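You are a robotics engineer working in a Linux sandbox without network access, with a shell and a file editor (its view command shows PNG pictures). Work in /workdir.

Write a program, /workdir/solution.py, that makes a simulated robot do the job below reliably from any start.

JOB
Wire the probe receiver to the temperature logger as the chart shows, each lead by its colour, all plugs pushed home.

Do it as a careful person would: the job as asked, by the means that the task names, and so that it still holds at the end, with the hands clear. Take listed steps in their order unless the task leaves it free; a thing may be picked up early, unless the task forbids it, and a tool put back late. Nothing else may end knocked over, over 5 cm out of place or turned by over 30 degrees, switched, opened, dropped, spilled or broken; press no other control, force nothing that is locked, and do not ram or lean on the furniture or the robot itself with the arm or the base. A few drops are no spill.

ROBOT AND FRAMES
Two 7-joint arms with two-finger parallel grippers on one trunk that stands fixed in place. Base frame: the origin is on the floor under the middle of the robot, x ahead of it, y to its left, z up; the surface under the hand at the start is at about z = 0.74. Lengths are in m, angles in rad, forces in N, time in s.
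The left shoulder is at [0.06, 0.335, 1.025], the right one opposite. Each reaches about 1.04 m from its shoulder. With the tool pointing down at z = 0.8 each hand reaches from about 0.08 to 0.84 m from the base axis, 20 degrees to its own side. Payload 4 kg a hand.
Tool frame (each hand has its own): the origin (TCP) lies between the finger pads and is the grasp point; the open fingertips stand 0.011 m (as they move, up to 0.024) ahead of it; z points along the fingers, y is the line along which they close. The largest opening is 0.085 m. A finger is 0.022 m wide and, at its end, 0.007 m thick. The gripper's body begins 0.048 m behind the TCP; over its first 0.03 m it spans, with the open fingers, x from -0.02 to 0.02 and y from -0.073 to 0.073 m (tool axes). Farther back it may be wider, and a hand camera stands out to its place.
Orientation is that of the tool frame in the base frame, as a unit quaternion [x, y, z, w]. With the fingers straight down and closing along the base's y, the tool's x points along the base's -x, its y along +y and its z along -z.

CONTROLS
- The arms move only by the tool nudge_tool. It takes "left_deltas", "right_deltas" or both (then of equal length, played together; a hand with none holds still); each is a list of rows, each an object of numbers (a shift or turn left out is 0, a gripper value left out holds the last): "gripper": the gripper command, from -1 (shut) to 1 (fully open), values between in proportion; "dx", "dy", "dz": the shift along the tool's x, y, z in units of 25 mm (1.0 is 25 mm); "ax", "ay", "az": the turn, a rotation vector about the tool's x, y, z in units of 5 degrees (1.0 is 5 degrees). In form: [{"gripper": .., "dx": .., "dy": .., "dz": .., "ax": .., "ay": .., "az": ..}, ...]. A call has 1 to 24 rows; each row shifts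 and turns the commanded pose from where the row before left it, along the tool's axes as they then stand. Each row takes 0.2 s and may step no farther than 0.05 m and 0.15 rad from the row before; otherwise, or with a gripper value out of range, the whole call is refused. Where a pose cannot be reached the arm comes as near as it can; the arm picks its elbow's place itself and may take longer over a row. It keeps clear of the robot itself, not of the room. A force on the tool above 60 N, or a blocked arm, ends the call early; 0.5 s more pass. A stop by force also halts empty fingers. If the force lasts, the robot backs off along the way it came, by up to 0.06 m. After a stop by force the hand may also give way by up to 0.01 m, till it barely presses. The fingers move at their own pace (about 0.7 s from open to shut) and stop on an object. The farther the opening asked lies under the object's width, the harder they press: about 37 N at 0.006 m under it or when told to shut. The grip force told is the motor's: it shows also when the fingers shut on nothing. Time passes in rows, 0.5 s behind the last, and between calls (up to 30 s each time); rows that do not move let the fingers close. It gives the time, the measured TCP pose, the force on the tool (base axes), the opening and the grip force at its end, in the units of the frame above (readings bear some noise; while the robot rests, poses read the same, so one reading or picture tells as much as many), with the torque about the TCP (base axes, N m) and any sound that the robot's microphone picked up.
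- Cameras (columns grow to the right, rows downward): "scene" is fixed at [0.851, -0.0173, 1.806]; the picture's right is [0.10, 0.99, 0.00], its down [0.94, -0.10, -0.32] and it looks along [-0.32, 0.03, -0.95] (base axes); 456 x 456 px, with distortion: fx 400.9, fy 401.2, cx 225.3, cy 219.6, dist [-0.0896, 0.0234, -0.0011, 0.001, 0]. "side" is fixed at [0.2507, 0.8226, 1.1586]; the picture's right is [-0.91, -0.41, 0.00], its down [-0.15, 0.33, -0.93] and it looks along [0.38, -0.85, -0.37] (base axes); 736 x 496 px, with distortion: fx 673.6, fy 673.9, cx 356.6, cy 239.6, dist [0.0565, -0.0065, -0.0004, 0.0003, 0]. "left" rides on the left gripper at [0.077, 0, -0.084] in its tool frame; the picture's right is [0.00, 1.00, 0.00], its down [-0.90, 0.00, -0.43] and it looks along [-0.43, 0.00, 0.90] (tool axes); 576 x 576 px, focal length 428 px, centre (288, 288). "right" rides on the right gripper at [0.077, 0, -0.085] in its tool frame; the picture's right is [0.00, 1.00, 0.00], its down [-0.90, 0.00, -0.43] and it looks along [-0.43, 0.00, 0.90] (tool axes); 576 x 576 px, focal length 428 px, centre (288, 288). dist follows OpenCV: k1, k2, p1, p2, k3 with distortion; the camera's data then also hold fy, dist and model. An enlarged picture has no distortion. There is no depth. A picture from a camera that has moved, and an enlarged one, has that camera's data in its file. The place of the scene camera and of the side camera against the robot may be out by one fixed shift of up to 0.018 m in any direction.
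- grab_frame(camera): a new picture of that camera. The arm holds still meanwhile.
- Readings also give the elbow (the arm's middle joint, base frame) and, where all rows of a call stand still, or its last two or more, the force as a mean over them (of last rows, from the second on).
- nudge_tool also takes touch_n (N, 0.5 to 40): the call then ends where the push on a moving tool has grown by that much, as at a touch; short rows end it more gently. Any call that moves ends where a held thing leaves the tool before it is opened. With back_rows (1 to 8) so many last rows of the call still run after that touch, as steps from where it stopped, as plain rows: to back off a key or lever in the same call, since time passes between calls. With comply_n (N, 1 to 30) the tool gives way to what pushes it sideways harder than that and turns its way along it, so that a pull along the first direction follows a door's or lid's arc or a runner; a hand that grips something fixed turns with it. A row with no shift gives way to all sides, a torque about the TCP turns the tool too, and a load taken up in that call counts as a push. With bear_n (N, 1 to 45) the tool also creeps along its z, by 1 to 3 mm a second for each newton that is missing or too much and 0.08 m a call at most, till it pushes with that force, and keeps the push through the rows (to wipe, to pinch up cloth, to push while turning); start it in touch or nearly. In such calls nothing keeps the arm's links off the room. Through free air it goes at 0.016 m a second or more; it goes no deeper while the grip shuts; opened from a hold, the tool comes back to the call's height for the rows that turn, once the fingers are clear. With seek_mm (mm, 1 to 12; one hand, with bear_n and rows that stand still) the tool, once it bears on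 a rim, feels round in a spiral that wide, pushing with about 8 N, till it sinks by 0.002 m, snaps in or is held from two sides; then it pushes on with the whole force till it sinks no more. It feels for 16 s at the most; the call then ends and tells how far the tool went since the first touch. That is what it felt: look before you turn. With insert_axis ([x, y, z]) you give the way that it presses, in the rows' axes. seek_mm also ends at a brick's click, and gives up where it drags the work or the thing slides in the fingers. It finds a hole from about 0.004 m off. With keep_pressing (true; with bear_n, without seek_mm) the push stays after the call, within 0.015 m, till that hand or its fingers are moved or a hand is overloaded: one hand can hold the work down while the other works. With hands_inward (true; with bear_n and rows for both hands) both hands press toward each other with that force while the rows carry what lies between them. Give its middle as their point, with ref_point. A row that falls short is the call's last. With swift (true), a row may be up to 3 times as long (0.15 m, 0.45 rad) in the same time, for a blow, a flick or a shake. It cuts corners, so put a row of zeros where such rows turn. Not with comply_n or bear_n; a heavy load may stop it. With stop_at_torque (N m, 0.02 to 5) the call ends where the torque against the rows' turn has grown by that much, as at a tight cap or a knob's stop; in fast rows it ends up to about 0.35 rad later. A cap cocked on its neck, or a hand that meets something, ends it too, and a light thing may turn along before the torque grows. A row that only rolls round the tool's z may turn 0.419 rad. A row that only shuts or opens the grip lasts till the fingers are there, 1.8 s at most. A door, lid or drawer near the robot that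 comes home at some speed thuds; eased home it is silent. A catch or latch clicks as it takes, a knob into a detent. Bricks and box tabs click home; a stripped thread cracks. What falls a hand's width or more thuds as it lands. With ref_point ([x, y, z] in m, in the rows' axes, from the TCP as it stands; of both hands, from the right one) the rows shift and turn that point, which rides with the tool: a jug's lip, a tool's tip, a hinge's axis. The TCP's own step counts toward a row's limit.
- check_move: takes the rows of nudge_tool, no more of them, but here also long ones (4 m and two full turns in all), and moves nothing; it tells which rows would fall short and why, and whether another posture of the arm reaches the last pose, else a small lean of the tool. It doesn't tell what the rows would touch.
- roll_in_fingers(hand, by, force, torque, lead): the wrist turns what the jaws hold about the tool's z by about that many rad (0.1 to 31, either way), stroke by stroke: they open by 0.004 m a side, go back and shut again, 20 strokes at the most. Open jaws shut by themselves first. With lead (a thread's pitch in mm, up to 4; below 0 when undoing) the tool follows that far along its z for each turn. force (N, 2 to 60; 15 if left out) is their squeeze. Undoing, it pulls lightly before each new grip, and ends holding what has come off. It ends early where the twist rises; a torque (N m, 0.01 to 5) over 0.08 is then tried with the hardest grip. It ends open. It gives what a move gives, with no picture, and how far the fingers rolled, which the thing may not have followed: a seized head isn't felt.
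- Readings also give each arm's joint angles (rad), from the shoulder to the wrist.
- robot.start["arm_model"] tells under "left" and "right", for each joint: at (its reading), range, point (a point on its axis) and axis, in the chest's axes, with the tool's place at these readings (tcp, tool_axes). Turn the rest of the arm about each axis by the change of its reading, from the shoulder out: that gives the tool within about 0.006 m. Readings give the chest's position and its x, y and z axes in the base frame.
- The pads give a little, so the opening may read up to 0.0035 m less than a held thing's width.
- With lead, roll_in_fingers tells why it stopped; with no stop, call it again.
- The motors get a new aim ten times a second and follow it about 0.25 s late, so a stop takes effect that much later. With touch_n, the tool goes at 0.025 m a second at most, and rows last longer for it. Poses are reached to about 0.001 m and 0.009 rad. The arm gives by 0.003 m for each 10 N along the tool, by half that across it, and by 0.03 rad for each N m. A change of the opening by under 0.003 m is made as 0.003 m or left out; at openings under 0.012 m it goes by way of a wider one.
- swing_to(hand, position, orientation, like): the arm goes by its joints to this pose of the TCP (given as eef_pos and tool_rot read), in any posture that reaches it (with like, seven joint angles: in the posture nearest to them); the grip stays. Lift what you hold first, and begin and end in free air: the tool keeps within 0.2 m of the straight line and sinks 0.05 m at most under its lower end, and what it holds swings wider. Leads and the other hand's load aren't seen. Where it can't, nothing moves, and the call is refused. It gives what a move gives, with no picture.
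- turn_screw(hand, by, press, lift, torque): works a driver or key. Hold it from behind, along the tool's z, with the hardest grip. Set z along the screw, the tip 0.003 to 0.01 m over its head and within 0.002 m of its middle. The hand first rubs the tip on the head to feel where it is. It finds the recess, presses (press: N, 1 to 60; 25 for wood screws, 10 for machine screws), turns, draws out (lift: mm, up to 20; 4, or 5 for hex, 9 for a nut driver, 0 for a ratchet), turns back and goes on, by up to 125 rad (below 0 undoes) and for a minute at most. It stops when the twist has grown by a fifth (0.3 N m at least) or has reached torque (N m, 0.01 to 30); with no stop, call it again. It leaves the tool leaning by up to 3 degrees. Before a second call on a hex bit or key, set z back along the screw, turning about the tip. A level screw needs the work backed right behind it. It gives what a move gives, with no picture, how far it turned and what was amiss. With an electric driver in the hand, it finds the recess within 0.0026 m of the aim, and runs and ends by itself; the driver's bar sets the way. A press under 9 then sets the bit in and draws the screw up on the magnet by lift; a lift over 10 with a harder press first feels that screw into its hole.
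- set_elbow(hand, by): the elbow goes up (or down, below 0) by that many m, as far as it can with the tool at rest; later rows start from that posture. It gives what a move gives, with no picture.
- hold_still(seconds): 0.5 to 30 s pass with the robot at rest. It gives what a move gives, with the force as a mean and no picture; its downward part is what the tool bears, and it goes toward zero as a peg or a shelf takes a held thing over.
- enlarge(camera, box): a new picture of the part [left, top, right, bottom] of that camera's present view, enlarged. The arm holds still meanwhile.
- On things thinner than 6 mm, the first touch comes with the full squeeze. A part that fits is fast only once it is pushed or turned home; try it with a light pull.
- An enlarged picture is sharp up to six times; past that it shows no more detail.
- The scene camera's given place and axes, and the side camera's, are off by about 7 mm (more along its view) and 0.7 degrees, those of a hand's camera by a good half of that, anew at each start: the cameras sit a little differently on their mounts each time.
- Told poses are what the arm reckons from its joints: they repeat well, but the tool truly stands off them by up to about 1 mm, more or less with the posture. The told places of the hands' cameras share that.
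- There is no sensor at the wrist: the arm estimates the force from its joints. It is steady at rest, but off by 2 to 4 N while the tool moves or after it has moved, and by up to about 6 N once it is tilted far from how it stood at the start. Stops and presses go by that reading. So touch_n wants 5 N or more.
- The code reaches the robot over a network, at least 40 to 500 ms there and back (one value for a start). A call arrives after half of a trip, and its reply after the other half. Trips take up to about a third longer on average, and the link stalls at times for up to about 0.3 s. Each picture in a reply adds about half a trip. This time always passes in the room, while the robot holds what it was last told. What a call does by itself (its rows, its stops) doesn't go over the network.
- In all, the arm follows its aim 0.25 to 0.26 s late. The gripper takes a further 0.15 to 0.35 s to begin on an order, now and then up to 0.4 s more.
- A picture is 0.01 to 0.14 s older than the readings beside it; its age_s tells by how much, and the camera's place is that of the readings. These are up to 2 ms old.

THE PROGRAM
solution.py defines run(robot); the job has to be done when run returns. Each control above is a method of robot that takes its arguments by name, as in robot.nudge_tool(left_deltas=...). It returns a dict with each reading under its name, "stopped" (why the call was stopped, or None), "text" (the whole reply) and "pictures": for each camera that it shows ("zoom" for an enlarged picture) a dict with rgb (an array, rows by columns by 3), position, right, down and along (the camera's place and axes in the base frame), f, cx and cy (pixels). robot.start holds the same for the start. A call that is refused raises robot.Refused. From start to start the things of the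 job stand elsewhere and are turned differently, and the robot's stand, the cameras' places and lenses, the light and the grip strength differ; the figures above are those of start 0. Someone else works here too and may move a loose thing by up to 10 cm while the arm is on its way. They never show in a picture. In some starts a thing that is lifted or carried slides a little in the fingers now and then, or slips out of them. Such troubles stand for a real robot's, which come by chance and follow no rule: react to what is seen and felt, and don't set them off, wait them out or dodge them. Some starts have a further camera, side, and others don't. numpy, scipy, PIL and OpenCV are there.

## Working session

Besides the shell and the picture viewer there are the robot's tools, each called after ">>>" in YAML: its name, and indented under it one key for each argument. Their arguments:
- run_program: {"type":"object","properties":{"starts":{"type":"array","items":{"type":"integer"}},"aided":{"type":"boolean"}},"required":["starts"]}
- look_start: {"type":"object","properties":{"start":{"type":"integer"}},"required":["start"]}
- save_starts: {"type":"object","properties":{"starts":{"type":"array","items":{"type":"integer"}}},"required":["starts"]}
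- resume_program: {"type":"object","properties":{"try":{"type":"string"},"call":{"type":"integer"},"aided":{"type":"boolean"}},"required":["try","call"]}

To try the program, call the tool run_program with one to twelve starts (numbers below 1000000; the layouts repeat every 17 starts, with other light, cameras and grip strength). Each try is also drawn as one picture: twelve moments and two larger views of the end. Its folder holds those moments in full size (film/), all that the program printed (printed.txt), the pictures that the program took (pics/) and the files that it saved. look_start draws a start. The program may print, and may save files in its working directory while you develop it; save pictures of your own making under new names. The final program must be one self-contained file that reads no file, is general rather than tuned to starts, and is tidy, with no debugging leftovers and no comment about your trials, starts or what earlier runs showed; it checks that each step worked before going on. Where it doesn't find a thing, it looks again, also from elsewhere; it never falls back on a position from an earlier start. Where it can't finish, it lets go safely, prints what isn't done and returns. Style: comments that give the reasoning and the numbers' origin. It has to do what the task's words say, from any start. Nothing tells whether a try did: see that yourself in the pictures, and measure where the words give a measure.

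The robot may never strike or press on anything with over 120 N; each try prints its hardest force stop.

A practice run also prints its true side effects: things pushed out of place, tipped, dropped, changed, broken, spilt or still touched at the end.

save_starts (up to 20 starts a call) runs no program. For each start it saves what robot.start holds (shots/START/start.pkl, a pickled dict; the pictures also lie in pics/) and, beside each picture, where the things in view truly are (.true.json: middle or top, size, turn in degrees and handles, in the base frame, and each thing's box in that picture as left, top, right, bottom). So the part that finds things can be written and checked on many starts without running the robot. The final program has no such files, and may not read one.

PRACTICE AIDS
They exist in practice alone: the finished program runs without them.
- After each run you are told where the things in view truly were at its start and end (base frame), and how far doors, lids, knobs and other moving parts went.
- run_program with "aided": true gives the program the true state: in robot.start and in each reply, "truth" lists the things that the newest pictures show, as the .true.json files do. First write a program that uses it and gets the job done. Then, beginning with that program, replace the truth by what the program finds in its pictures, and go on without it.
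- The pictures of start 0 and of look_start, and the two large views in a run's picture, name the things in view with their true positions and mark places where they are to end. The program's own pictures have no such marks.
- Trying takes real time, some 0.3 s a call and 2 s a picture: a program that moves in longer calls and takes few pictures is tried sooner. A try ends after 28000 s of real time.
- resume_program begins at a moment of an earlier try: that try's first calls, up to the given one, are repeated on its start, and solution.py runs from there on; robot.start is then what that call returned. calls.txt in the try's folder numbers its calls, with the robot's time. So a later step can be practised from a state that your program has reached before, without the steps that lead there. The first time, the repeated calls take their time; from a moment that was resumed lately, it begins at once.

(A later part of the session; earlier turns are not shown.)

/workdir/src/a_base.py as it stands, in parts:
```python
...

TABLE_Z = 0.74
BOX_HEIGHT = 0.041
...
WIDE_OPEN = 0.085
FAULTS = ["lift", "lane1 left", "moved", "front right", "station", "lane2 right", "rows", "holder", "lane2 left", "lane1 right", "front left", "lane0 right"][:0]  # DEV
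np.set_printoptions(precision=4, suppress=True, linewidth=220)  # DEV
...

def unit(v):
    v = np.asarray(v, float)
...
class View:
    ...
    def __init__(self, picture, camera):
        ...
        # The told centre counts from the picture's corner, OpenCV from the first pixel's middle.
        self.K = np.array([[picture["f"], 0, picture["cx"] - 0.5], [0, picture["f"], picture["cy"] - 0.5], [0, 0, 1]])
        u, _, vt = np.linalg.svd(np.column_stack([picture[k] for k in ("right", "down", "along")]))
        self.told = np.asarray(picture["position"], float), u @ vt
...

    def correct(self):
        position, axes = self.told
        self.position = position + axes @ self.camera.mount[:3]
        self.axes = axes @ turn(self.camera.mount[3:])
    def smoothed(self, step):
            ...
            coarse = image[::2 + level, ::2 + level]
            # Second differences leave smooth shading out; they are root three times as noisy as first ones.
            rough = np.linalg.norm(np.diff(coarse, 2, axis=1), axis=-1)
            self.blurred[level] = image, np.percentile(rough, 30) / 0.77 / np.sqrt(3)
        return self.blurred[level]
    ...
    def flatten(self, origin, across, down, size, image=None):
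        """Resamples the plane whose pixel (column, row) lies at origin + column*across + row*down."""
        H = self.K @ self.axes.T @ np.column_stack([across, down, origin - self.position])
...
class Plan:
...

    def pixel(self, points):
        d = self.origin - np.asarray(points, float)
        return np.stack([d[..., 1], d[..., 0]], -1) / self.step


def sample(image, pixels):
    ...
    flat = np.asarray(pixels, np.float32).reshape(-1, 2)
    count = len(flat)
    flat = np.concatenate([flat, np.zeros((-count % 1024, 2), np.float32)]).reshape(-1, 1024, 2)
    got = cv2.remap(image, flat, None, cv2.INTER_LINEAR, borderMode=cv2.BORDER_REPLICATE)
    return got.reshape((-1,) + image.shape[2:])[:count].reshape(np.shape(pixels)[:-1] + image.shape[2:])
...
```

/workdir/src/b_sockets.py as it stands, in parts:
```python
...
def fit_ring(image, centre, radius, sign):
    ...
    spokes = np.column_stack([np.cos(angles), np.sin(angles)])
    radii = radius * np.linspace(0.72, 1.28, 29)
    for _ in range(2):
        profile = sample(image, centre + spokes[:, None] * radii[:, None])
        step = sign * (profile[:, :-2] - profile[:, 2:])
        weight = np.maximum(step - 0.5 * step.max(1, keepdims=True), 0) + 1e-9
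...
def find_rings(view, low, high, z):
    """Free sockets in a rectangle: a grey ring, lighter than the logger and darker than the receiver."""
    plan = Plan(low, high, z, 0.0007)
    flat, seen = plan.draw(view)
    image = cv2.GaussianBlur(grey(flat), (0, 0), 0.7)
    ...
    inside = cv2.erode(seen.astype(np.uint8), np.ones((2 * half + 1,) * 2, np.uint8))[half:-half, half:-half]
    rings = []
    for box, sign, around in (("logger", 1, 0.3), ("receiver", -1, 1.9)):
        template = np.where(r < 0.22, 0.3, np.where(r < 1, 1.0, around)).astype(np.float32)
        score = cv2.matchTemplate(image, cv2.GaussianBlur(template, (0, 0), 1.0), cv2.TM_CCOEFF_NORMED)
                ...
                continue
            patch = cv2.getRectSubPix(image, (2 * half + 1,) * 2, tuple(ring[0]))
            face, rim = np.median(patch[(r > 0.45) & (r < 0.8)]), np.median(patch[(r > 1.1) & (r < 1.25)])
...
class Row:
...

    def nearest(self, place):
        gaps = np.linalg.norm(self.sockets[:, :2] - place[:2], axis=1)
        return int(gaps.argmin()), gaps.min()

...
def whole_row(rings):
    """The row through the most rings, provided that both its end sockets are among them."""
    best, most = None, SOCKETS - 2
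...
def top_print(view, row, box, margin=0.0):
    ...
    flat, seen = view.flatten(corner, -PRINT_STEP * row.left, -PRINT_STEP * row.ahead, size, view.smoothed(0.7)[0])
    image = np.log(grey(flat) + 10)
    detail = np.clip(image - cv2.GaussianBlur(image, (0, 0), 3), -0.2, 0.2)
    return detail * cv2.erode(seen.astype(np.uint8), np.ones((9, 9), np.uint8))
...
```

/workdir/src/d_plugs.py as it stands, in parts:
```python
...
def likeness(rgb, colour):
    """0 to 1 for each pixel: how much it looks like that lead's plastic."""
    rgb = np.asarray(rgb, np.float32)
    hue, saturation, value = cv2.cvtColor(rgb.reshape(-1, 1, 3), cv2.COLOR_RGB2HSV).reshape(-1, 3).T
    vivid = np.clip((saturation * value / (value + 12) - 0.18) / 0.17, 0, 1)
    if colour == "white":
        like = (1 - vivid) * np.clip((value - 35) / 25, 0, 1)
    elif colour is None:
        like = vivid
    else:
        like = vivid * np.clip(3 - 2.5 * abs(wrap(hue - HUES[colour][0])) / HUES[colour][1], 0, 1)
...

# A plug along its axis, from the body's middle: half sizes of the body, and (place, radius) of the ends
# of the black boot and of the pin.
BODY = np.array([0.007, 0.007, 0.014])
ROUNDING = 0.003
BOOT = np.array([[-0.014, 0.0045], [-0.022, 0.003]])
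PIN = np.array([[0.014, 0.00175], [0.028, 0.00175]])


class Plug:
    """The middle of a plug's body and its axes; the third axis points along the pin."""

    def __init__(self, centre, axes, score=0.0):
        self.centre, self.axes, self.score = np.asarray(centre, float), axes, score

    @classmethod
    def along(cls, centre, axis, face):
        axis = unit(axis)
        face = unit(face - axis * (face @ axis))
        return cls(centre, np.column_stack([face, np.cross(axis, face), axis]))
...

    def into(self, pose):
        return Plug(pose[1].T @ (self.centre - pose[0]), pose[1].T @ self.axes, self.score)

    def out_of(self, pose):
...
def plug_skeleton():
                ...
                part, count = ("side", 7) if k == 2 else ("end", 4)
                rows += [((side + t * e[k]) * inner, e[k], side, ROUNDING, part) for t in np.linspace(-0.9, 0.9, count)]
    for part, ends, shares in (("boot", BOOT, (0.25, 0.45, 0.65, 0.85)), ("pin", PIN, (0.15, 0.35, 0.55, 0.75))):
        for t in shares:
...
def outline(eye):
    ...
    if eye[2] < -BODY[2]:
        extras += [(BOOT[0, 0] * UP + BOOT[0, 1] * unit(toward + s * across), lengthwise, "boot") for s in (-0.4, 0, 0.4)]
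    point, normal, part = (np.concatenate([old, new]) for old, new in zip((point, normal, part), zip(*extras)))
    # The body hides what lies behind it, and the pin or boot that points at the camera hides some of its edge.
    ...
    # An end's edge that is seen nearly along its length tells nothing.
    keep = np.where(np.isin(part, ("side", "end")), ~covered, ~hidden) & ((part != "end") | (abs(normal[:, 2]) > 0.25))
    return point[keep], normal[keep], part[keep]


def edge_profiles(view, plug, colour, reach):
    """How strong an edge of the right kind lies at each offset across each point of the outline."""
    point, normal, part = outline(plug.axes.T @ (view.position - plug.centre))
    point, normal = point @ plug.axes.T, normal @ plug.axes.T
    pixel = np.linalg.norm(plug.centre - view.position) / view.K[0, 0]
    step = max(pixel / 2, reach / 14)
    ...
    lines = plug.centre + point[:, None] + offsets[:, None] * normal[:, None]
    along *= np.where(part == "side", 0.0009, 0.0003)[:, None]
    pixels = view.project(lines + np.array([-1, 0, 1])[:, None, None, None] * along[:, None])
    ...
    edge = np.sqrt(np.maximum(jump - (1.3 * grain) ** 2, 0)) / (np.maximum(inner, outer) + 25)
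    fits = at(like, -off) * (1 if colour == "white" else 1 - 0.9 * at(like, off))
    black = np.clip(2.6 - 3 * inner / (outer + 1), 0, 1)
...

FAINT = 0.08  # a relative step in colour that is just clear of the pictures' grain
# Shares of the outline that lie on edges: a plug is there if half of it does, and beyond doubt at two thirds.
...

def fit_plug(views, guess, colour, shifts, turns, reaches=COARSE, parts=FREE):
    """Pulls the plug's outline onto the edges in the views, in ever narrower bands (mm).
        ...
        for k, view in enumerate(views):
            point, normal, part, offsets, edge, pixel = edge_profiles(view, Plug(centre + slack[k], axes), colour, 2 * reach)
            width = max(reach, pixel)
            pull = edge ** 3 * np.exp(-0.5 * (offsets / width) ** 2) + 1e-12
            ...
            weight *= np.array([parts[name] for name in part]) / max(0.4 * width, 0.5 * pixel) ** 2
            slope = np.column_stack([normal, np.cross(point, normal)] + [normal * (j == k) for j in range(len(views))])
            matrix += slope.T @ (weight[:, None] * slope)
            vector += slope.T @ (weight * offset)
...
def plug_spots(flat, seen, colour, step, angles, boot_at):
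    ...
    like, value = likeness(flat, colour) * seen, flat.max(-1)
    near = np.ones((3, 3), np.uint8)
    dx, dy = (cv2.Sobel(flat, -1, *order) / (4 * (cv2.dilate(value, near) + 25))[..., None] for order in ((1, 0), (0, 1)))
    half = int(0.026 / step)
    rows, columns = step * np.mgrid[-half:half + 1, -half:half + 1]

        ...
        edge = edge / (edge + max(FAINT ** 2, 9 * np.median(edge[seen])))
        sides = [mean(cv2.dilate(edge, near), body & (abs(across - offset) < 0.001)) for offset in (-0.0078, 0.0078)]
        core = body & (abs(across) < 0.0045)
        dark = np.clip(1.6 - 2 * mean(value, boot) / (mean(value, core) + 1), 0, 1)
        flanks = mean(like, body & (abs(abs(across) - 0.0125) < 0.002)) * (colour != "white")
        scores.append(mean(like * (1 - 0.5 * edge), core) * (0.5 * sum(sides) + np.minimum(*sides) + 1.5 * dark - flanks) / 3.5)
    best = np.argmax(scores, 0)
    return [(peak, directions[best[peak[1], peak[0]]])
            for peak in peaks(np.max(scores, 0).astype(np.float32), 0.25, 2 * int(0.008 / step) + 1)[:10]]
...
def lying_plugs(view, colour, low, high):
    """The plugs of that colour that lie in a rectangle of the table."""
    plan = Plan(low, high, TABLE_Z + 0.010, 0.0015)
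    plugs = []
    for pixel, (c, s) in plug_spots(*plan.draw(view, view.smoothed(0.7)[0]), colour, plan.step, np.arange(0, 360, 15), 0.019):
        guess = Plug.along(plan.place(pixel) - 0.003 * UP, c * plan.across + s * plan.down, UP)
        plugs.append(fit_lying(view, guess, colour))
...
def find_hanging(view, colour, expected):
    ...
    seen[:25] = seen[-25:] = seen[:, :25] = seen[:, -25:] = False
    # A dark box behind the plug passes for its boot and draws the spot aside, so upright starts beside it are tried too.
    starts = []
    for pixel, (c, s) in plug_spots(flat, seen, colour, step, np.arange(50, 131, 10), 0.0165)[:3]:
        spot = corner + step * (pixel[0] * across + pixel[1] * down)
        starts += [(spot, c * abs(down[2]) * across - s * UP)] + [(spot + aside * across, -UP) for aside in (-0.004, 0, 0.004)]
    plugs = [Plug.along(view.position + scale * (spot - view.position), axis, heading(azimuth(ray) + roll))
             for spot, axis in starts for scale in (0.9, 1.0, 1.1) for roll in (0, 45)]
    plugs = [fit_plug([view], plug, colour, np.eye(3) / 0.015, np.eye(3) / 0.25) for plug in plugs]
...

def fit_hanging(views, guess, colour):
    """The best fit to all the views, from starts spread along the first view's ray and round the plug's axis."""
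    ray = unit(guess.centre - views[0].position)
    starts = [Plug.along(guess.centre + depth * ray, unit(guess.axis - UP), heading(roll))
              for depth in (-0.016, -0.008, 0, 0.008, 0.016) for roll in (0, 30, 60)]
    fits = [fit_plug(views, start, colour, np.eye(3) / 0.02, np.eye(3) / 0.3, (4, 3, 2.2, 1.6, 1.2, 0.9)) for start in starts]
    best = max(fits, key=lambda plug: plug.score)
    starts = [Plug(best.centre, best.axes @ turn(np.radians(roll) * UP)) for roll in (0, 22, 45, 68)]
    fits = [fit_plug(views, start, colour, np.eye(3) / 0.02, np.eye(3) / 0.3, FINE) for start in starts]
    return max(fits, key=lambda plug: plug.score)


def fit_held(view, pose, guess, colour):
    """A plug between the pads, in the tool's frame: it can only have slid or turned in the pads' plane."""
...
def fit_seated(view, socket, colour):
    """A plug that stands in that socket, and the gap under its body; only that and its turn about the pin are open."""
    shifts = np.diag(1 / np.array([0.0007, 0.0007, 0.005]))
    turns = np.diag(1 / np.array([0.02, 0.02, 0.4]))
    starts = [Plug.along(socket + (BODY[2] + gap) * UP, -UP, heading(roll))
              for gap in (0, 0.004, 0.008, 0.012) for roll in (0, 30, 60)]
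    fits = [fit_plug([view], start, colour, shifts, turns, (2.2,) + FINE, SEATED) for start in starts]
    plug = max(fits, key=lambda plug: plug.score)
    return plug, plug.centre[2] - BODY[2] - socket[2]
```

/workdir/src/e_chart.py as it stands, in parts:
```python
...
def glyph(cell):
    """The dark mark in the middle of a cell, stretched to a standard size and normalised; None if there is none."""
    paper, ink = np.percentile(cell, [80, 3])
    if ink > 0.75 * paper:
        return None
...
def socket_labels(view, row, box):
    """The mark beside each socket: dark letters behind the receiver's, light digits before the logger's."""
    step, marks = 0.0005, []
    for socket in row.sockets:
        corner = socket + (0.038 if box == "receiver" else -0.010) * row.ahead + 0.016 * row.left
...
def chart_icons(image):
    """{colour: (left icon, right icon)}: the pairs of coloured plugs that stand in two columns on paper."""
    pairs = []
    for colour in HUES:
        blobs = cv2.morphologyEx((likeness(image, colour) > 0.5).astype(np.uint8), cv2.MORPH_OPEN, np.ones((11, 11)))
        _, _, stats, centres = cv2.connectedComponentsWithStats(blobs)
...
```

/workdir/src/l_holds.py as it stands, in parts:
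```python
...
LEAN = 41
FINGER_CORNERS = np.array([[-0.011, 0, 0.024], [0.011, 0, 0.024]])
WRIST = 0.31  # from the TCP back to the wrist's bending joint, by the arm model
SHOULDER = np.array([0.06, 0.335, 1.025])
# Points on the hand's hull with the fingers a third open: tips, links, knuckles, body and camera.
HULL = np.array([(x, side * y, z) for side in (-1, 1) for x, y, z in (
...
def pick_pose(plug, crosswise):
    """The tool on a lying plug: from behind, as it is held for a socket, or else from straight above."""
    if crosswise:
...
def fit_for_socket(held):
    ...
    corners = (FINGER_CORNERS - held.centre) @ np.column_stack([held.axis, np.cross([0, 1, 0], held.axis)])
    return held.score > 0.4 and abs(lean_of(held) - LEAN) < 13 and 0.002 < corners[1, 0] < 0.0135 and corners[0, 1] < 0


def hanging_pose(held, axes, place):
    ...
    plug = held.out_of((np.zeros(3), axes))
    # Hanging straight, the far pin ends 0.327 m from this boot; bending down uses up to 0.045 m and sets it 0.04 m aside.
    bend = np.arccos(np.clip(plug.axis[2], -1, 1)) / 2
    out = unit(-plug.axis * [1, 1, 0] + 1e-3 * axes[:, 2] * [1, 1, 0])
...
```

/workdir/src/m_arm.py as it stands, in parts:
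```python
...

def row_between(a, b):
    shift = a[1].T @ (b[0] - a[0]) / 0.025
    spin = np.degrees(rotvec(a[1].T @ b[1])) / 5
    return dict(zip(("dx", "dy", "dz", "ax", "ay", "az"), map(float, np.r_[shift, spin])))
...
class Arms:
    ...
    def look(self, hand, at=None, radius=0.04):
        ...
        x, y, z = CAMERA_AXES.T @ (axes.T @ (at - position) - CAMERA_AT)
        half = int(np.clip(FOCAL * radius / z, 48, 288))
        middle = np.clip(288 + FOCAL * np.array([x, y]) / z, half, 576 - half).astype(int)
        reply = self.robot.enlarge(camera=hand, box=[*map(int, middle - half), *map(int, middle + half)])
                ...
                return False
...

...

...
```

>>> resume_program:
  try: "033_start32"
  call: 64

```text
start 32: the program ran to its end; ended at 187 s after 42 calls; force stops 0; side effects: none; picture: runs/040_start32/film.png
truly, at the start (base frame, m): red lead middle [0.772, -0.289, 0.742]; red plug middle [0.923, -0.284, 0.747], turned -88.0 degrees; red plug middle [0.62, -0.294, 0.747], turned -88.0 degrees; orange lead middle [0.635, 0.141, 0.742]; orange plug middle [0.786, 0.148, 0.747], turned -87.0 degrees; orange plug middle [0.483, 0.134, 0.747], turned -87.0 degrees; purple lead middle [0.814, 0.23, 0.742]; purple plug middle [0.964, 0.211, 0.747], turned -97.0 degrees; purple plug middle [0.663, 0.25, 0.747], turned -98.0 degrees; blue lead middle [0.609, -0.224, 0.742]; blue plug middle [0.76, -0.235, 0.747], turned -94.0 degrees; blue plug middle [0.458, -0.212, 0.747], turned -95.0 degrees; white lead middle [0.584, 0.391, 0.742]; white plug middle [0.724, 0.448, 0.747], turned -68.0 degrees; white plug middle [0.443, 0.335, 0.747], turned -68.0 degrees; yellow lead middle [0.663, 0.216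, 0.742]
truly, at the end (base frame, m): red lead middle [0.772, -0.289, 0.742]; red plug middle [0.923, -0.284, 0.747], turned -88.0 degrees; red plug middle [0.62, -0.294, 0.747], turned -88.0 degrees; orange lead middle [0.635, 0.141, 0.742]; orange plug middle [0.786, 0.148, 0.747], turned -87.0 degrees; orange plug middle [0.483, 0.134, 0.747], turned -87.0 degrees; purple lead middle [0.814, 0.23, 0.742]; purple plug middle [0.964, 0.211, 0.747], turned -97.0 degrees; purple plug middle [0.663, 0.25, 0.747], turned -98.0 degrees; blue lead middle [0.609, -0.223, 0.742]; blue plug middle [0.76, -0.235, 0.747], turned -94.0 degrees; blue plug middle [0.458, -0.212, 0.747], turned -95.0 degrees; white lead middle [0.584, 0.391, 0.742]; white plug middle [0.724, 0.448, 0.747], turned -68.0 degrees; white plug middle [0.443, 0.335, 0.747], turned -68.0 degrees; yellow lead middle [0.663, 0.216, 0.742]
first False
free True
ENTER right 140.5 tip [ 1.6  1.4 -6.6] F [2.4, 0.3, 6.5] grip 26.0  
LEAVE left green 143.5 [0.0286 0.0161 0.0216] [-0.6 -5.4 -0.9] stopped in row 6 (left hand): the force on the tool changed by as much as was asked; the commanded pose now lies on the row's line, as far along as the tool got
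LEAVE left green 153.1 [0.0246 0.0698 0.0415] [-0.8 -2.9  0.5] None
RING right [('logger', array([1.1, 0.3, 0. ]))]
HELD right in tool [-4.3 -0.1 26.6] tip [14.5 -0.  47.3] angle 42.3 clear 5.6 score 0.92 width 0.014 True
ENTER right 162.2 tip [ 1.4  0.2 -1.2] F [-1.6, -2.5, 8.3] grip 26.0  
HELD right in tool [-4.3  0.2 26.6] tip [14.5  0.3 47.2] angle 42.3 clear 5.6 score 0.89 width 0.014 True
ENTER right 170.6 tip [-0.1  0.5 -7.9] F [0.2, -1.0, 3.4] grip 25.7  stopped in row 8 (right hand): it sank and bears again, or is held from two sides; the commanded pose is now the measured one
SEATED right gap 0.5 score 0.95 [ 0.1  0.3 14.5] True
LEAVE right green 185.0 [-0.0708 -0.0007  0.0413] [ 0.8 -2.2  0.8] None
```

```bash
cd /workdir; python zs.py 040_start32 6
```

```text
(no output)
```

View /workdir/v/a.png

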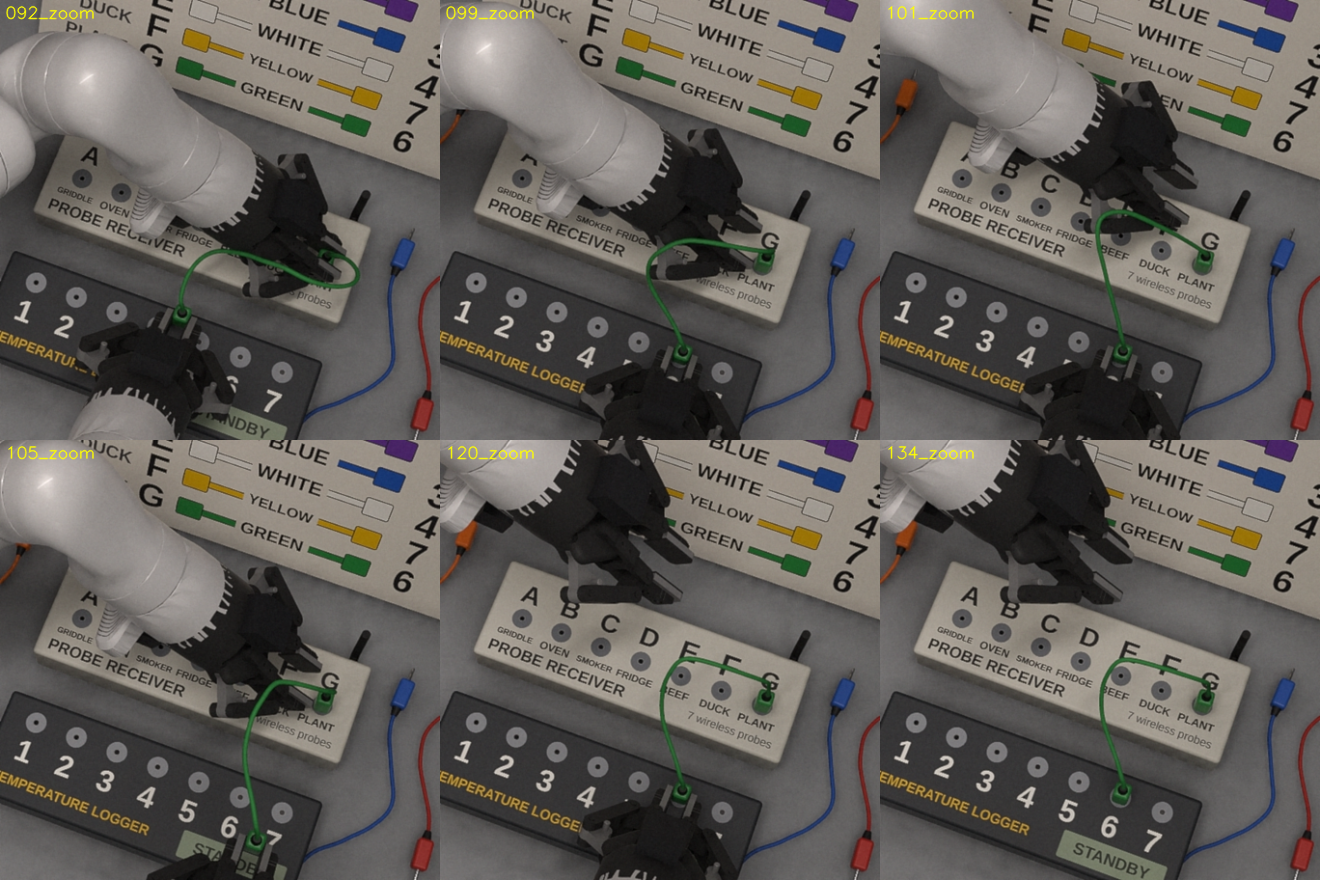

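```bash
cd /workdir; python - <<'EOF'
from ed import F
with F('a_base.py') as f:
    f.t='''"""Wires the probe receiver to the temperature logger as the chart behind them shows.

The hands' cameras first measure both rows of sockets and read the chart. Then, lead by lead: one hand picks up a
plug and lets the lead hang, the other takes the free plug, both pins are set into their sockets, and the plugs are
pushed home and looked at. Every step is checked by sight or touch, and one that fails is undone and tried again.

Lengths are in metres and in the base frame, headings in degrees. A pose is (position, axes as columns).
"""
'''+f.t
    f.sub('TABLE_Z = 0.74','FAULTS =','''# From the robot's description.
TABLE_Z = 0.74
WIDE_OPEN = 0.085
CAMERA_AT = np.array([0.077, 0.0, -0.084])  # a hand's camera, in the tool's frame
CAMERA_AXES = np.array([[0, 1, 0], [-0.903, 0, -0.43], [-0.43, 0, 0.903]]).T
FOCAL, PICTURE = 428, 576  # its focal length and its picture's side, in pixels

# The boxes' measured build. Their places, and which socket is which, are found anew each time.
BOX_HEIGHT = 0.041
SOCKETS, PITCH, RING_RADIUS = 7, 0.038, 0.009
''')
    f.rep('''def unit(v):''','''# ---------------------------------------------------------------- geometry and pictures

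def unit(v):''')
    f.rep('''        self.K = np.array([[picture["f"], 0, picture["cx"] - 0.5], [0, picture["f"], picture["cy"] - 0.5], [0, 0, 1]])
''','''        f, cx, cy = picture["f"], picture["cx"] - 0.5, picture["cy"] - 0.5
        self.K = np.array([[f, 0, cx], [0, f, cy], [0, 0, 1]])
        # The told axes are rounded; the nearest true rotation stands in for them.
''')
    f.rep('''    def correct(self):
''','''    def correct(self):
        """Applies the camera's mounting error, as it is known by now."""
''')
    f.rep('''            # Second differences leave smooth shading out; they are root three times as noisy as first ones.
''','''            # Second differences leave smooth shading out; they are root three times as noisy as first ones.
            # Their 30th percentile is free of edges, and is 0.77 of the mean size of noise in three colours.
''')
    f.rep('''        """Resamples the plane whose pixel (column, row) lies at origin + column*across + row*down."""''',
          '''        """Redraws the plane whose pixel (column, row) lies at origin + column*across + row*down: (image, in view)."""''')
    f.rep('''    def pixel(self, points):
        d = self.origin - np.asarray(points, float)
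        return np.stack([d[..., 1], d[..., 0]], -1) / self.step

''','')
    f.rep('''    count = len(flat)
''','''    count = len(flat)
    # remap takes no side longer than 32767, so the list is folded.
''')
with F('b_sockets.py') as f:
    f.rep('''    radii = radius * np.linspace(0.72, 1.28, 29)
    for _ in range(2):
''','''    radii = radius * np.linspace(0.72, 1.28, 29)
    # The rim is the strongest step along each spoke. Two thirds of the spokes have to agree, so a cord may cross it.
    for _ in range(2):
''')
    f.rep('''    plan = Plan(low, high, z, 0.0007)
''','''    plan = Plan(low, high, z, 0.0007)  # what a pixel covers from 0.3 m
''')
    f.rep('''    rings = []
    for box, sign, around''','''    rings = []
    # The template holds the greys of the hole and the box's top, as shares of the ring's own.
    for box, sign, around''')
    f.rep('''            patch = cv2.getRectSubPix''','''            # Print may be round too, but it lacks the even face that differs from both the top and the hole.
            patch = cv2.getRectSubPix''')
    f.rep('''    def nearest(self, place):
''','''    def nearest(self, place):
        """(number, level distance) of the socket nearest to a place."""
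''')
    f.rep('''    """The row through the most rings, provided that both its end sockets are among them."""''',
          '''    """The row through the most rings, with both its ends among them and one socket missing at most; or None."""''')
    f.rep('''    image = np.log(grey(flat) + 10)
''','''    # In the logarithm a shadow is an offset, which the blur takes out; clipping keeps cords from outweighing print.
    image = np.log(grey(flat) + 10)
''')
with F('d_plugs.py') as f:
    f.rep('''    """0 to 1 for each pixel: how much it looks like that lead's plastic."""''','''    """0 to 1 for each pixel: how much it looks like that lead's plastic."""''')
    f.rep('''    vivid = np.clip(''','''    # Greys stay under a saturation of 0.18 and plastic is over 0.35; in dark pixels it is mostly grain.
    vivid = np.clip(''')
    f.rep('''    elif colour is None:
        like = vivid
''','')
    f.rep('''# A plug along its axis, from the body's middle: half sizes of the body, and (place, radius) of the ends
# of the black boot and of the pin.
BODY = np.array([0.007, 0.007, 0.014])
ROUNDING = 0.003
''','''# A plug's measured build, along its axis from the body's middle: half sizes of the body, the radius of its edges,
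# and (place, radius) of the ends of the black boot and of the pin.
BODY = np.array([0.007, 0.007, 0.014])
ROUNDING = 0.003
''')
    f.rep('''PIN = np.array([[0.014, 0.00175], [0.028, 0.00175]])
''','''PIN = np.array([[0.014, 0.00175], [0.028, 0.00175]])

FAINT = 0.08  # a relative step in colour that is just clear of the pictures' grain
# Shares of the outline that lie on edges: a plug is there if half of it does, and beyond doubt at two thirds.
SEEN, CLEARLY_SEEN = 0.5, 0.65
HOME_GAP = 0.0025  # a plug with less than this under its body is past its snap
# The bands (mm) in which an outline seeks its edges, one after the other.
COARSE, FINE = (3, 2.2, 1.6, 1.2, 0.9, 0.7, 0.5, 0.4), (1.6, 1.2, 0.9, 0.7, 0.5, 0.4, 0.3, 0.25, 0.2)
# The weights of the outline's parts: the shiny pin is faint, the pads hide the sides, a socket hides the pin.
FREE = dict(side=1, end=1, boot=1, pin=0.4, tip=2)
GRIPPED = dict(FREE, side=0, tip=4)
SEATED = dict(FREE, pin=0, tip=0)
''')
    i=f.t.index("FAINT = 0.08",f.t.index("def edge_profiles")); j=f.t.index("def fit_plug")
    f.t=f.t[:i]+f.t[j:]
    f.rep('''    def into(self, pose):
''','''    def into(self, pose):
        """The plug in the frame of a tool that stands at that pose; `out_of` is the way back."""
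''')
    f.rep('''                rows += [((side + t * e[k]) * inner, e[k], side, ROUNDING, part) for t in np.linspace(-0.9, 0.9, count)]
''','''                for t in np.linspace(-0.9, 0.9, count):
                    rows.append(((side + t * e[k]) * inner, e[k], side, ROUNDING, part))
''')
    f.rep('''        extras += [(BOOT[0, 0] * UP + BOOT[0, 1] * unit(toward + s * across), lengthwise, "boot") for s in (-0.4, 0, 0.4)]
''','''        for s in (-0.4, 0, 0.4):
            extras.append((BOOT[0, 0] * UP + BOOT[0, 1] * unit(toward + s * across), lengthwise, "boot"))
''')
    f.rep('''    keep = np.where(np.isin(part, ("side", "end")), ~covered, ~hidden) & ((part != "end") | (abs(normal[:, 2]) > 0.25))
''','''    telling = (part != "end") | (abs(normal[:, 2]) > 0.25)
    keep = np.where(np.isin(part, ("side", "end")), ~covered, ~hidden) & telling
''')
    f.rep('''    """How strong an edge of the right kind lies at each offset across each point of the outline."""''',
          '''    """How strong an edge of the right kind lies at each offset across each point of the outline.

    Gives the points, normals and parts, the offsets, the strengths, and what a pixel covers at the plug.
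    """''')
    f.rep('''    along *= np.where(''','''    # Three lines side by side, as far apart as the outline's points allow, average the grain out.
    along *= np.where(''')
    f.rep('''    fits = at(like, -off) *''','''    # The body's edge has the lead's colour inside and not outside; the boot's has black inside.
    fits = at(like, -off) *''')
    f.rep('''            point, normal, part, offsets, edge, pixel = edge_profiles(view, Plug(centre + slack[k], axes), colour, 2 * reach)
''','''            shown = Plug(centre + slack[k], axes)
            point, normal, part, offsets, edge, pixel = edge_profiles(view, shown, colour, 2 * reach)
            # Each point is drawn to its strongest near edge; faint and far edges count for little.
''')
    f.rep('''            slope = np.column_stack([normal, np.cross(point, normal)] + [normal * (j == k) for j in range(len(views))])
''','''            own_slack = [normal * (j == k) for j in range(len(views))]
            slope = np.column_stack([normal, np.cross(point, normal), *own_slack])
''')
    f.rep('''    near = np.ones((3, 3), np.uint8)
    dx, dy = (cv2.Sobel(flat, -1, *order) / (4 * (cv2.dilate(value, near) + 25))[..., None] for order in ((1, 0), (0, 1)))
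''','''    near = np.ones((3, 3), np.uint8)
    brightness = 4 * (cv2.dilate(value, near) + 25)[..., None]
    dx, dy = cv2.Sobel(flat, -1, 1, 0) / brightness, cv2.Sobel(flat, -1, 0, 1) / brightness
''')
    f.rep('''        sides = [mean(cv2.dilate(edge, near), body & (abs(across - offset) < 0.001)) for offset in (-0.0078, 0.0078)]
''','''        # Seen askew, the body is a little wider than its 0.014 m.
        sides = [mean(cv2.dilate(edge, near), body & (abs(across - offset) < 0.001)) for offset in (-0.0078, 0.0078)]
''')
    f.rep('''        scores.append(mean(like * (1 - 0.5 * edge), core) * (0.5 * sum(sides) + np.minimum(*sides) + 1.5 * dark - flanks) / 3.5)
''','''        shape = (0.5 * sum(sides) + np.minimum(*sides) + 1.5 * dark - flanks) / 3.5
        scores.append(mean(like * (1 - 0.5 * edge), core) * shape)
''')
    f.rep('''    best = np.argmax(scores, 0)
''','''    # A quarter of the full score passes, since the fit of the outline has the last word.
    best = np.argmax(scores, 0)
''')
    f.rep('''    plan = Plan(low, high, TABLE_Z + 0.010, 0.0015)
    plugs = []
    for pixel, (c, s) in plug_spots(*plan.draw(view, view.smoothed(0.7)[0]), colour, plan.step, np.arange(0, 360, 15), 0.019):
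''','''    # What is seen of a lying plug is about 0.01 m high, and its boot 0.019 m from its middle.
    plan, plugs = Plan(low, high, TABLE_Z + 0.010, 0.0015), []
    flat, seen = plan.draw(view, view.smoothed(0.7)[0])
    for pixel, (c, s) in plug_spots(flat, seen, colour, plan.step, np.arange(0, 360, 15), 0.019):
''')
    f.rep('''    # A dark box behind the plug passes for its boot and draws the spot aside, so upright starts beside it are tried too.
    starts = []
''','''    # A dark box behind the plug passes for its boot and draws the spot aside, so upright guesses beside it are
    # tried too. One view hardly tells depth or roll, so each guess is tried at several of both.
    guesses = []
''')
    f.rep('''        starts += [(spot, c * abs(down[2]) * across - s * UP)] + [(spot + aside * across, -UP) for aside in (-0.004, 0, 0.004)]
''','''        guesses.append((spot, c * abs(down[2]) * across - s * UP))
        guesses += [(spot + aside * across, -UP) for aside in (-0.004, 0, 0.004)]
''')
    f.rep('for spot, axis in starts for scale','for spot, axis in guesses for scale')
    f.sub('def fit_hanging(','def fit_held','''def fit_hanging(views, guess, colour):
    """The best fit to all the views, from guesses spread along the first view's ray and round the plug's axis."""
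    def best(guesses, reaches):
        fits = [fit_plug(views, each, colour, np.eye(3) / 0.02, np.eye(3) / 0.3, reaches) for each in guesses]
        return max(fits, key=lambda plug: plug.score)

    ray = unit(guess.centre - views[0].position)
    rough = best([Plug.along(guess.centre + depth * ray, unit(guess.axis - UP), heading(roll))
                  for depth in (-0.016, -0.008, 0, 0.008, 0.016) for roll in (0, 30, 60)], (4,) + COARSE[:5])
    return best([Plug(rough.centre, rough.axes @ turn(np.radians(roll) * UP)) for roll in (0, 22, 45, 68)], FINE)


''')
    f.rep('''    starts = [Plug.along(socket + (BODY[2] + gap) * UP, -UP, heading(roll))
              for gap in (0, 0.004, 0.008, 0.012) for roll in (0, 30, 60)]
    fits = [fit_plug([view], start, colour, shifts, turns, (2.2,) + FINE, SEATED) for start in starts]
''','''    guesses = [Plug.along(socket + (BODY[2] + gap) * UP, -UP, heading(roll))
               for gap in (0, 0.004, 0.008, 0.012) for roll in (0, 30, 60)]
    fits = [fit_plug([view], guess, colour, shifts, turns, (2.2,) + FINE, SEATED) for guess in guesses]
''')
    f.rep('''    """A plug that stands in that socket, and the gap under its body; only that and its turn about the pin are open."""''',
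          '''    """A plug that stands in that socket, and the gap under its body; only that and its roll are open."""''')
with F('e_chart.py') as f:
    f.rep('''    paper, ink = np.percentile(cell, [80, 3])
''','''    # A mark covers between 3 and 20 percent of its cell, and is a quarter darker than the rest at least.
    paper, ink = np.percentile(cell, [80, 3])
''')
    f.rep('''    step, marks = 0.0005, []
''','''    # A cell of 0.032 by 0.028 m holds a mark and nothing of its neighbours or the ring.
    step, marks = 0.0005, []
''')
    f.rep('''    pairs = []
    for colour in HUES:
''','''    # At 1 mm a pixel an icon is over 11 wide, which no cord is, and its partner stands 100 to 220 to its right.
    pairs = []
    for colour in HUES:
''')
with F('l_holds.py') as f:
    f.rep('''FINGER_CORNERS = np.array([[-0.011, 0, 0.024], [0.011, 0, 0.024]])
''','''FINGER_CORNERS = np.array([[-0.011, 0, 0.024], [0.011, 0, 0.024]])  # of the shut fingers, by the description
''')
    f.rep('''SHOULDER = np.array([0.06, 0.335, 1.025])
''','''SHOULDER = np.array([0.06, 0.335, 1.025])  # the left one
''')
    f.rep('''    """The tool on a lying plug: from behind, as it is held for a socket, or else from straight above."""''',
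          '''    """The tool on a lying plug, just clear of the table: from behind, as it is held for a socket, or crosswise."""''')
    f.rep('''    return held.score > 0.4 and abs(lean_of(held) - LEAN) < 13 and 0.002 < corners[1, 0] < 0.0135 and corners[0, 1] < 0
''','''    # 13 degrees more would set the camera on the box, and as much less the gripper's body on the cord.
    # The pads hide part of the outline, so a lower score than SEEN passes.
    gripped = 0.002 < corners[1, 0] < BODY[2] - 0.0005 and corners[0, 1] < 0
    return held.score > 0.4 and abs(lean_of(held) - LEAN) < 13 and gripped
''')
    f.rep('''    # Hanging straight, the far pin ends 0.327 m from this boot; bending down uses up to 0.045 m and sets it 0.04 m aside.
''','''    # Hanging straight, the far pin ends 0.327 m from this boot. The cord's bend from an upright boot to hanging
    # down uses up to 0.045 m of that, and sets the pin 0.04 m aside.
''')
with F('m_arm.py') as f:
    f.rep('''def row_between(a, b):
''','''def row_between(a, b):
    """The row of nudge_tool from one pose to another, in its units of 25 mm and 5 degrees."""
''')
    f.rep('''        half = int(np.clip(FOCAL * radius / z, 48, 288))
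        middle = np.clip(288 + FOCAL * np.array([x, y]) / z, half, 576 - half).astype(int)
''','''        # Enlarging gains detail up to six times.
        half = int(np.clip(FOCAL * radius / z, PICTURE / 12, PICTURE / 2))
        middle = np.clip(PICTURE / 2 + FOCAL * np.array([x, y]) / z, half, PICTURE - half).astype(int)
''')
    f.rep('''            # A row may turn 0.15 rad.
''','''            # A row may turn 0.15 rad; 0.12 leaves room for the first one, which begins at the measured pose.
''')
    f.rep('''            if self.reading["stopped"] or (short and any(self.miss(hand, track[:24][-1]) > 0.05 for hand, track in tracks.items())):
                return False
''','''            astray = short and any(self.miss(hand, track[:24][-1]) > 0.05 for hand, track in tracks.items())
            if self.reading["stopped"] or astray:
                return False
''')
    f.rep('''            if short and all(tracks.values()):
''','''            # A hand that fell a little short rejoins its track in steps that a row allows.
            if short and all(tracks.values()):
''')
    f.rep('''    def grip(self, hands, opening):
''','''    def grip(self, hands, opening):
        """A row that only moves the fingers lasts until they are there."""
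''')
with F('n_job.py') as f:
    f.rep('''        front = next((front for front in fronts if np.linalg.norm(reach("right", shifted(ends["right"], front))) > 0.26),
                     fronts[-1])
''','''        within = (front for front in fronts if np.linalg.norm(reach("right", shifted(ends["right"], front))) > 0.26)
        front = next(within, fronts[-1])
''')
EOF
cat > strip.py <<'EOF'
# builds the final solution.py: the sources without their DEV lines
import os,re
s=''.join(open('src/'+f).read() for f in sorted(os.listdir('src')) if f.endswith('.py'))
s=''.join(l for l in s.splitlines(True) if not l.rstrip().endswith('# DEV'))
s=re.sub(r'\n{3,}(?= )','\n\n',s)
s=re.sub(r'\n{4,}','\n\n\n',s)
s=re.sub(r'(?<!\n)\n\n(?=class |def )',lambda m:'\n\n\n',s)
s=re.sub(r'(# -{20,} [^\n]*)\n\n\n',r'\1\n\n',s)
open('final.py','w').write(s)
EOF
python strip.py; python -m py_compile final.py; awk 'length>120{print FILENAME": "FNR": "length}' final.py; python -m pyflakes final.py 2>&1 | head; python -m pycodestyle --max-line-length=120 final.py 2>&1 | head; grep -n "DEV\|log(\|fault\|truth\|\.pixel(\|likeness(.*None" final.py; wc final.py
```

```text
python3.13: No module named pyflakes
python3.13: No module named pycodestyle
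315:    image = np.log(grey(flat) + 10)
606:    return max(plugs, key=lambda plug: plug.score, default=None)
684:    return max(groups, key=len, default={})
894:        x, y, _ = gap = min(gaps, key=np.linalg.norm, default=np.ones(3))
 1690 11946 90192 final.py
```

```bash
cd /workdir; cat > lint.py <<'EOF'
import ast,re,sys,builtins,symtable
src=open('final.py').read(); t=ast.parse(src)
names=[n.name for n in ast.walk(t) if isinstance(n,(ast.FunctionDef,ast.ClassDef))]
for n in t.body:
    if isinstance(n,ast.Assign): names+=[x.id for x in ast.walk(n.targets[0]) if isinstance(x,ast.Name)]
    if isinstance(n,(ast.Import,ast.ImportFrom)): names+=[a.asname or a.name for a in n.names]
loads=[n.id for n in ast.walk(t) if isinstance(n,ast.Name) and isinstance(n.ctx,ast.Load)]+[n.attr for n in ast.walk(t) if isinstance(n,ast.Attribute) and isinstance(n.ctx,ast.Load)]
print('unused',[n for n in names if n not in loads])
print('attr never read',{n.attr for n in ast.walk(t) if isinstance(n,ast.Attribute) and isinstance(n.ctx,ast.Store)}-set(loads))
top=symtable.symtable(src,'f','exec'); G={s.get_name() for s in top.get_symbols() if s.is_assigned() or s.is_imported()}
def walk(tb):
    for s in tb.get_symbols():
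        if s.is_global() and s.get_name() not in G and not hasattr(builtins,s.get_name()): print('undefined',tb.get_name(),s.get_name())
    for c in tb.get_children(): walk(c)
walk(top)
for f in ast.walk(t):
    if isinstance(f,ast.FunctionDef):
        st={n.id for n in ast.walk(f) if isinstance(n,ast.Name) and isinstance(n.ctx,ast.Store)}|{a.arg for a in f.args.args}
        ld={n.id for n in ast.walk(f) if isinstance(n,ast.Name) and isinstance(n.ctx,ast.Load)}
        if st-ld-{'_','self'}: print('unused local',f.name,st-ld-{'_','self'})
own={n.attr for n in ast.walk(t) if isinstance(n,ast.Attribute) and isinstance(n.value,ast.Name) and n.value.id=='self' and isinstance(n.ctx,ast.Load)}
print('self.x undefined',own-set(names)-{n.attr for n in ast.walk(t) if isinstance(n,ast.Attribute) and isinstance(n.ctx,ast.Store)})
EOF
python lint.py; ./build.sh
```

```text
unused ['__init__', '__init__', '__init__', '__init__', '__init__', '__init__', '__init__', '__init__']
attr never read set()
unused local glyph {'count'}
self.x undefined set()
```

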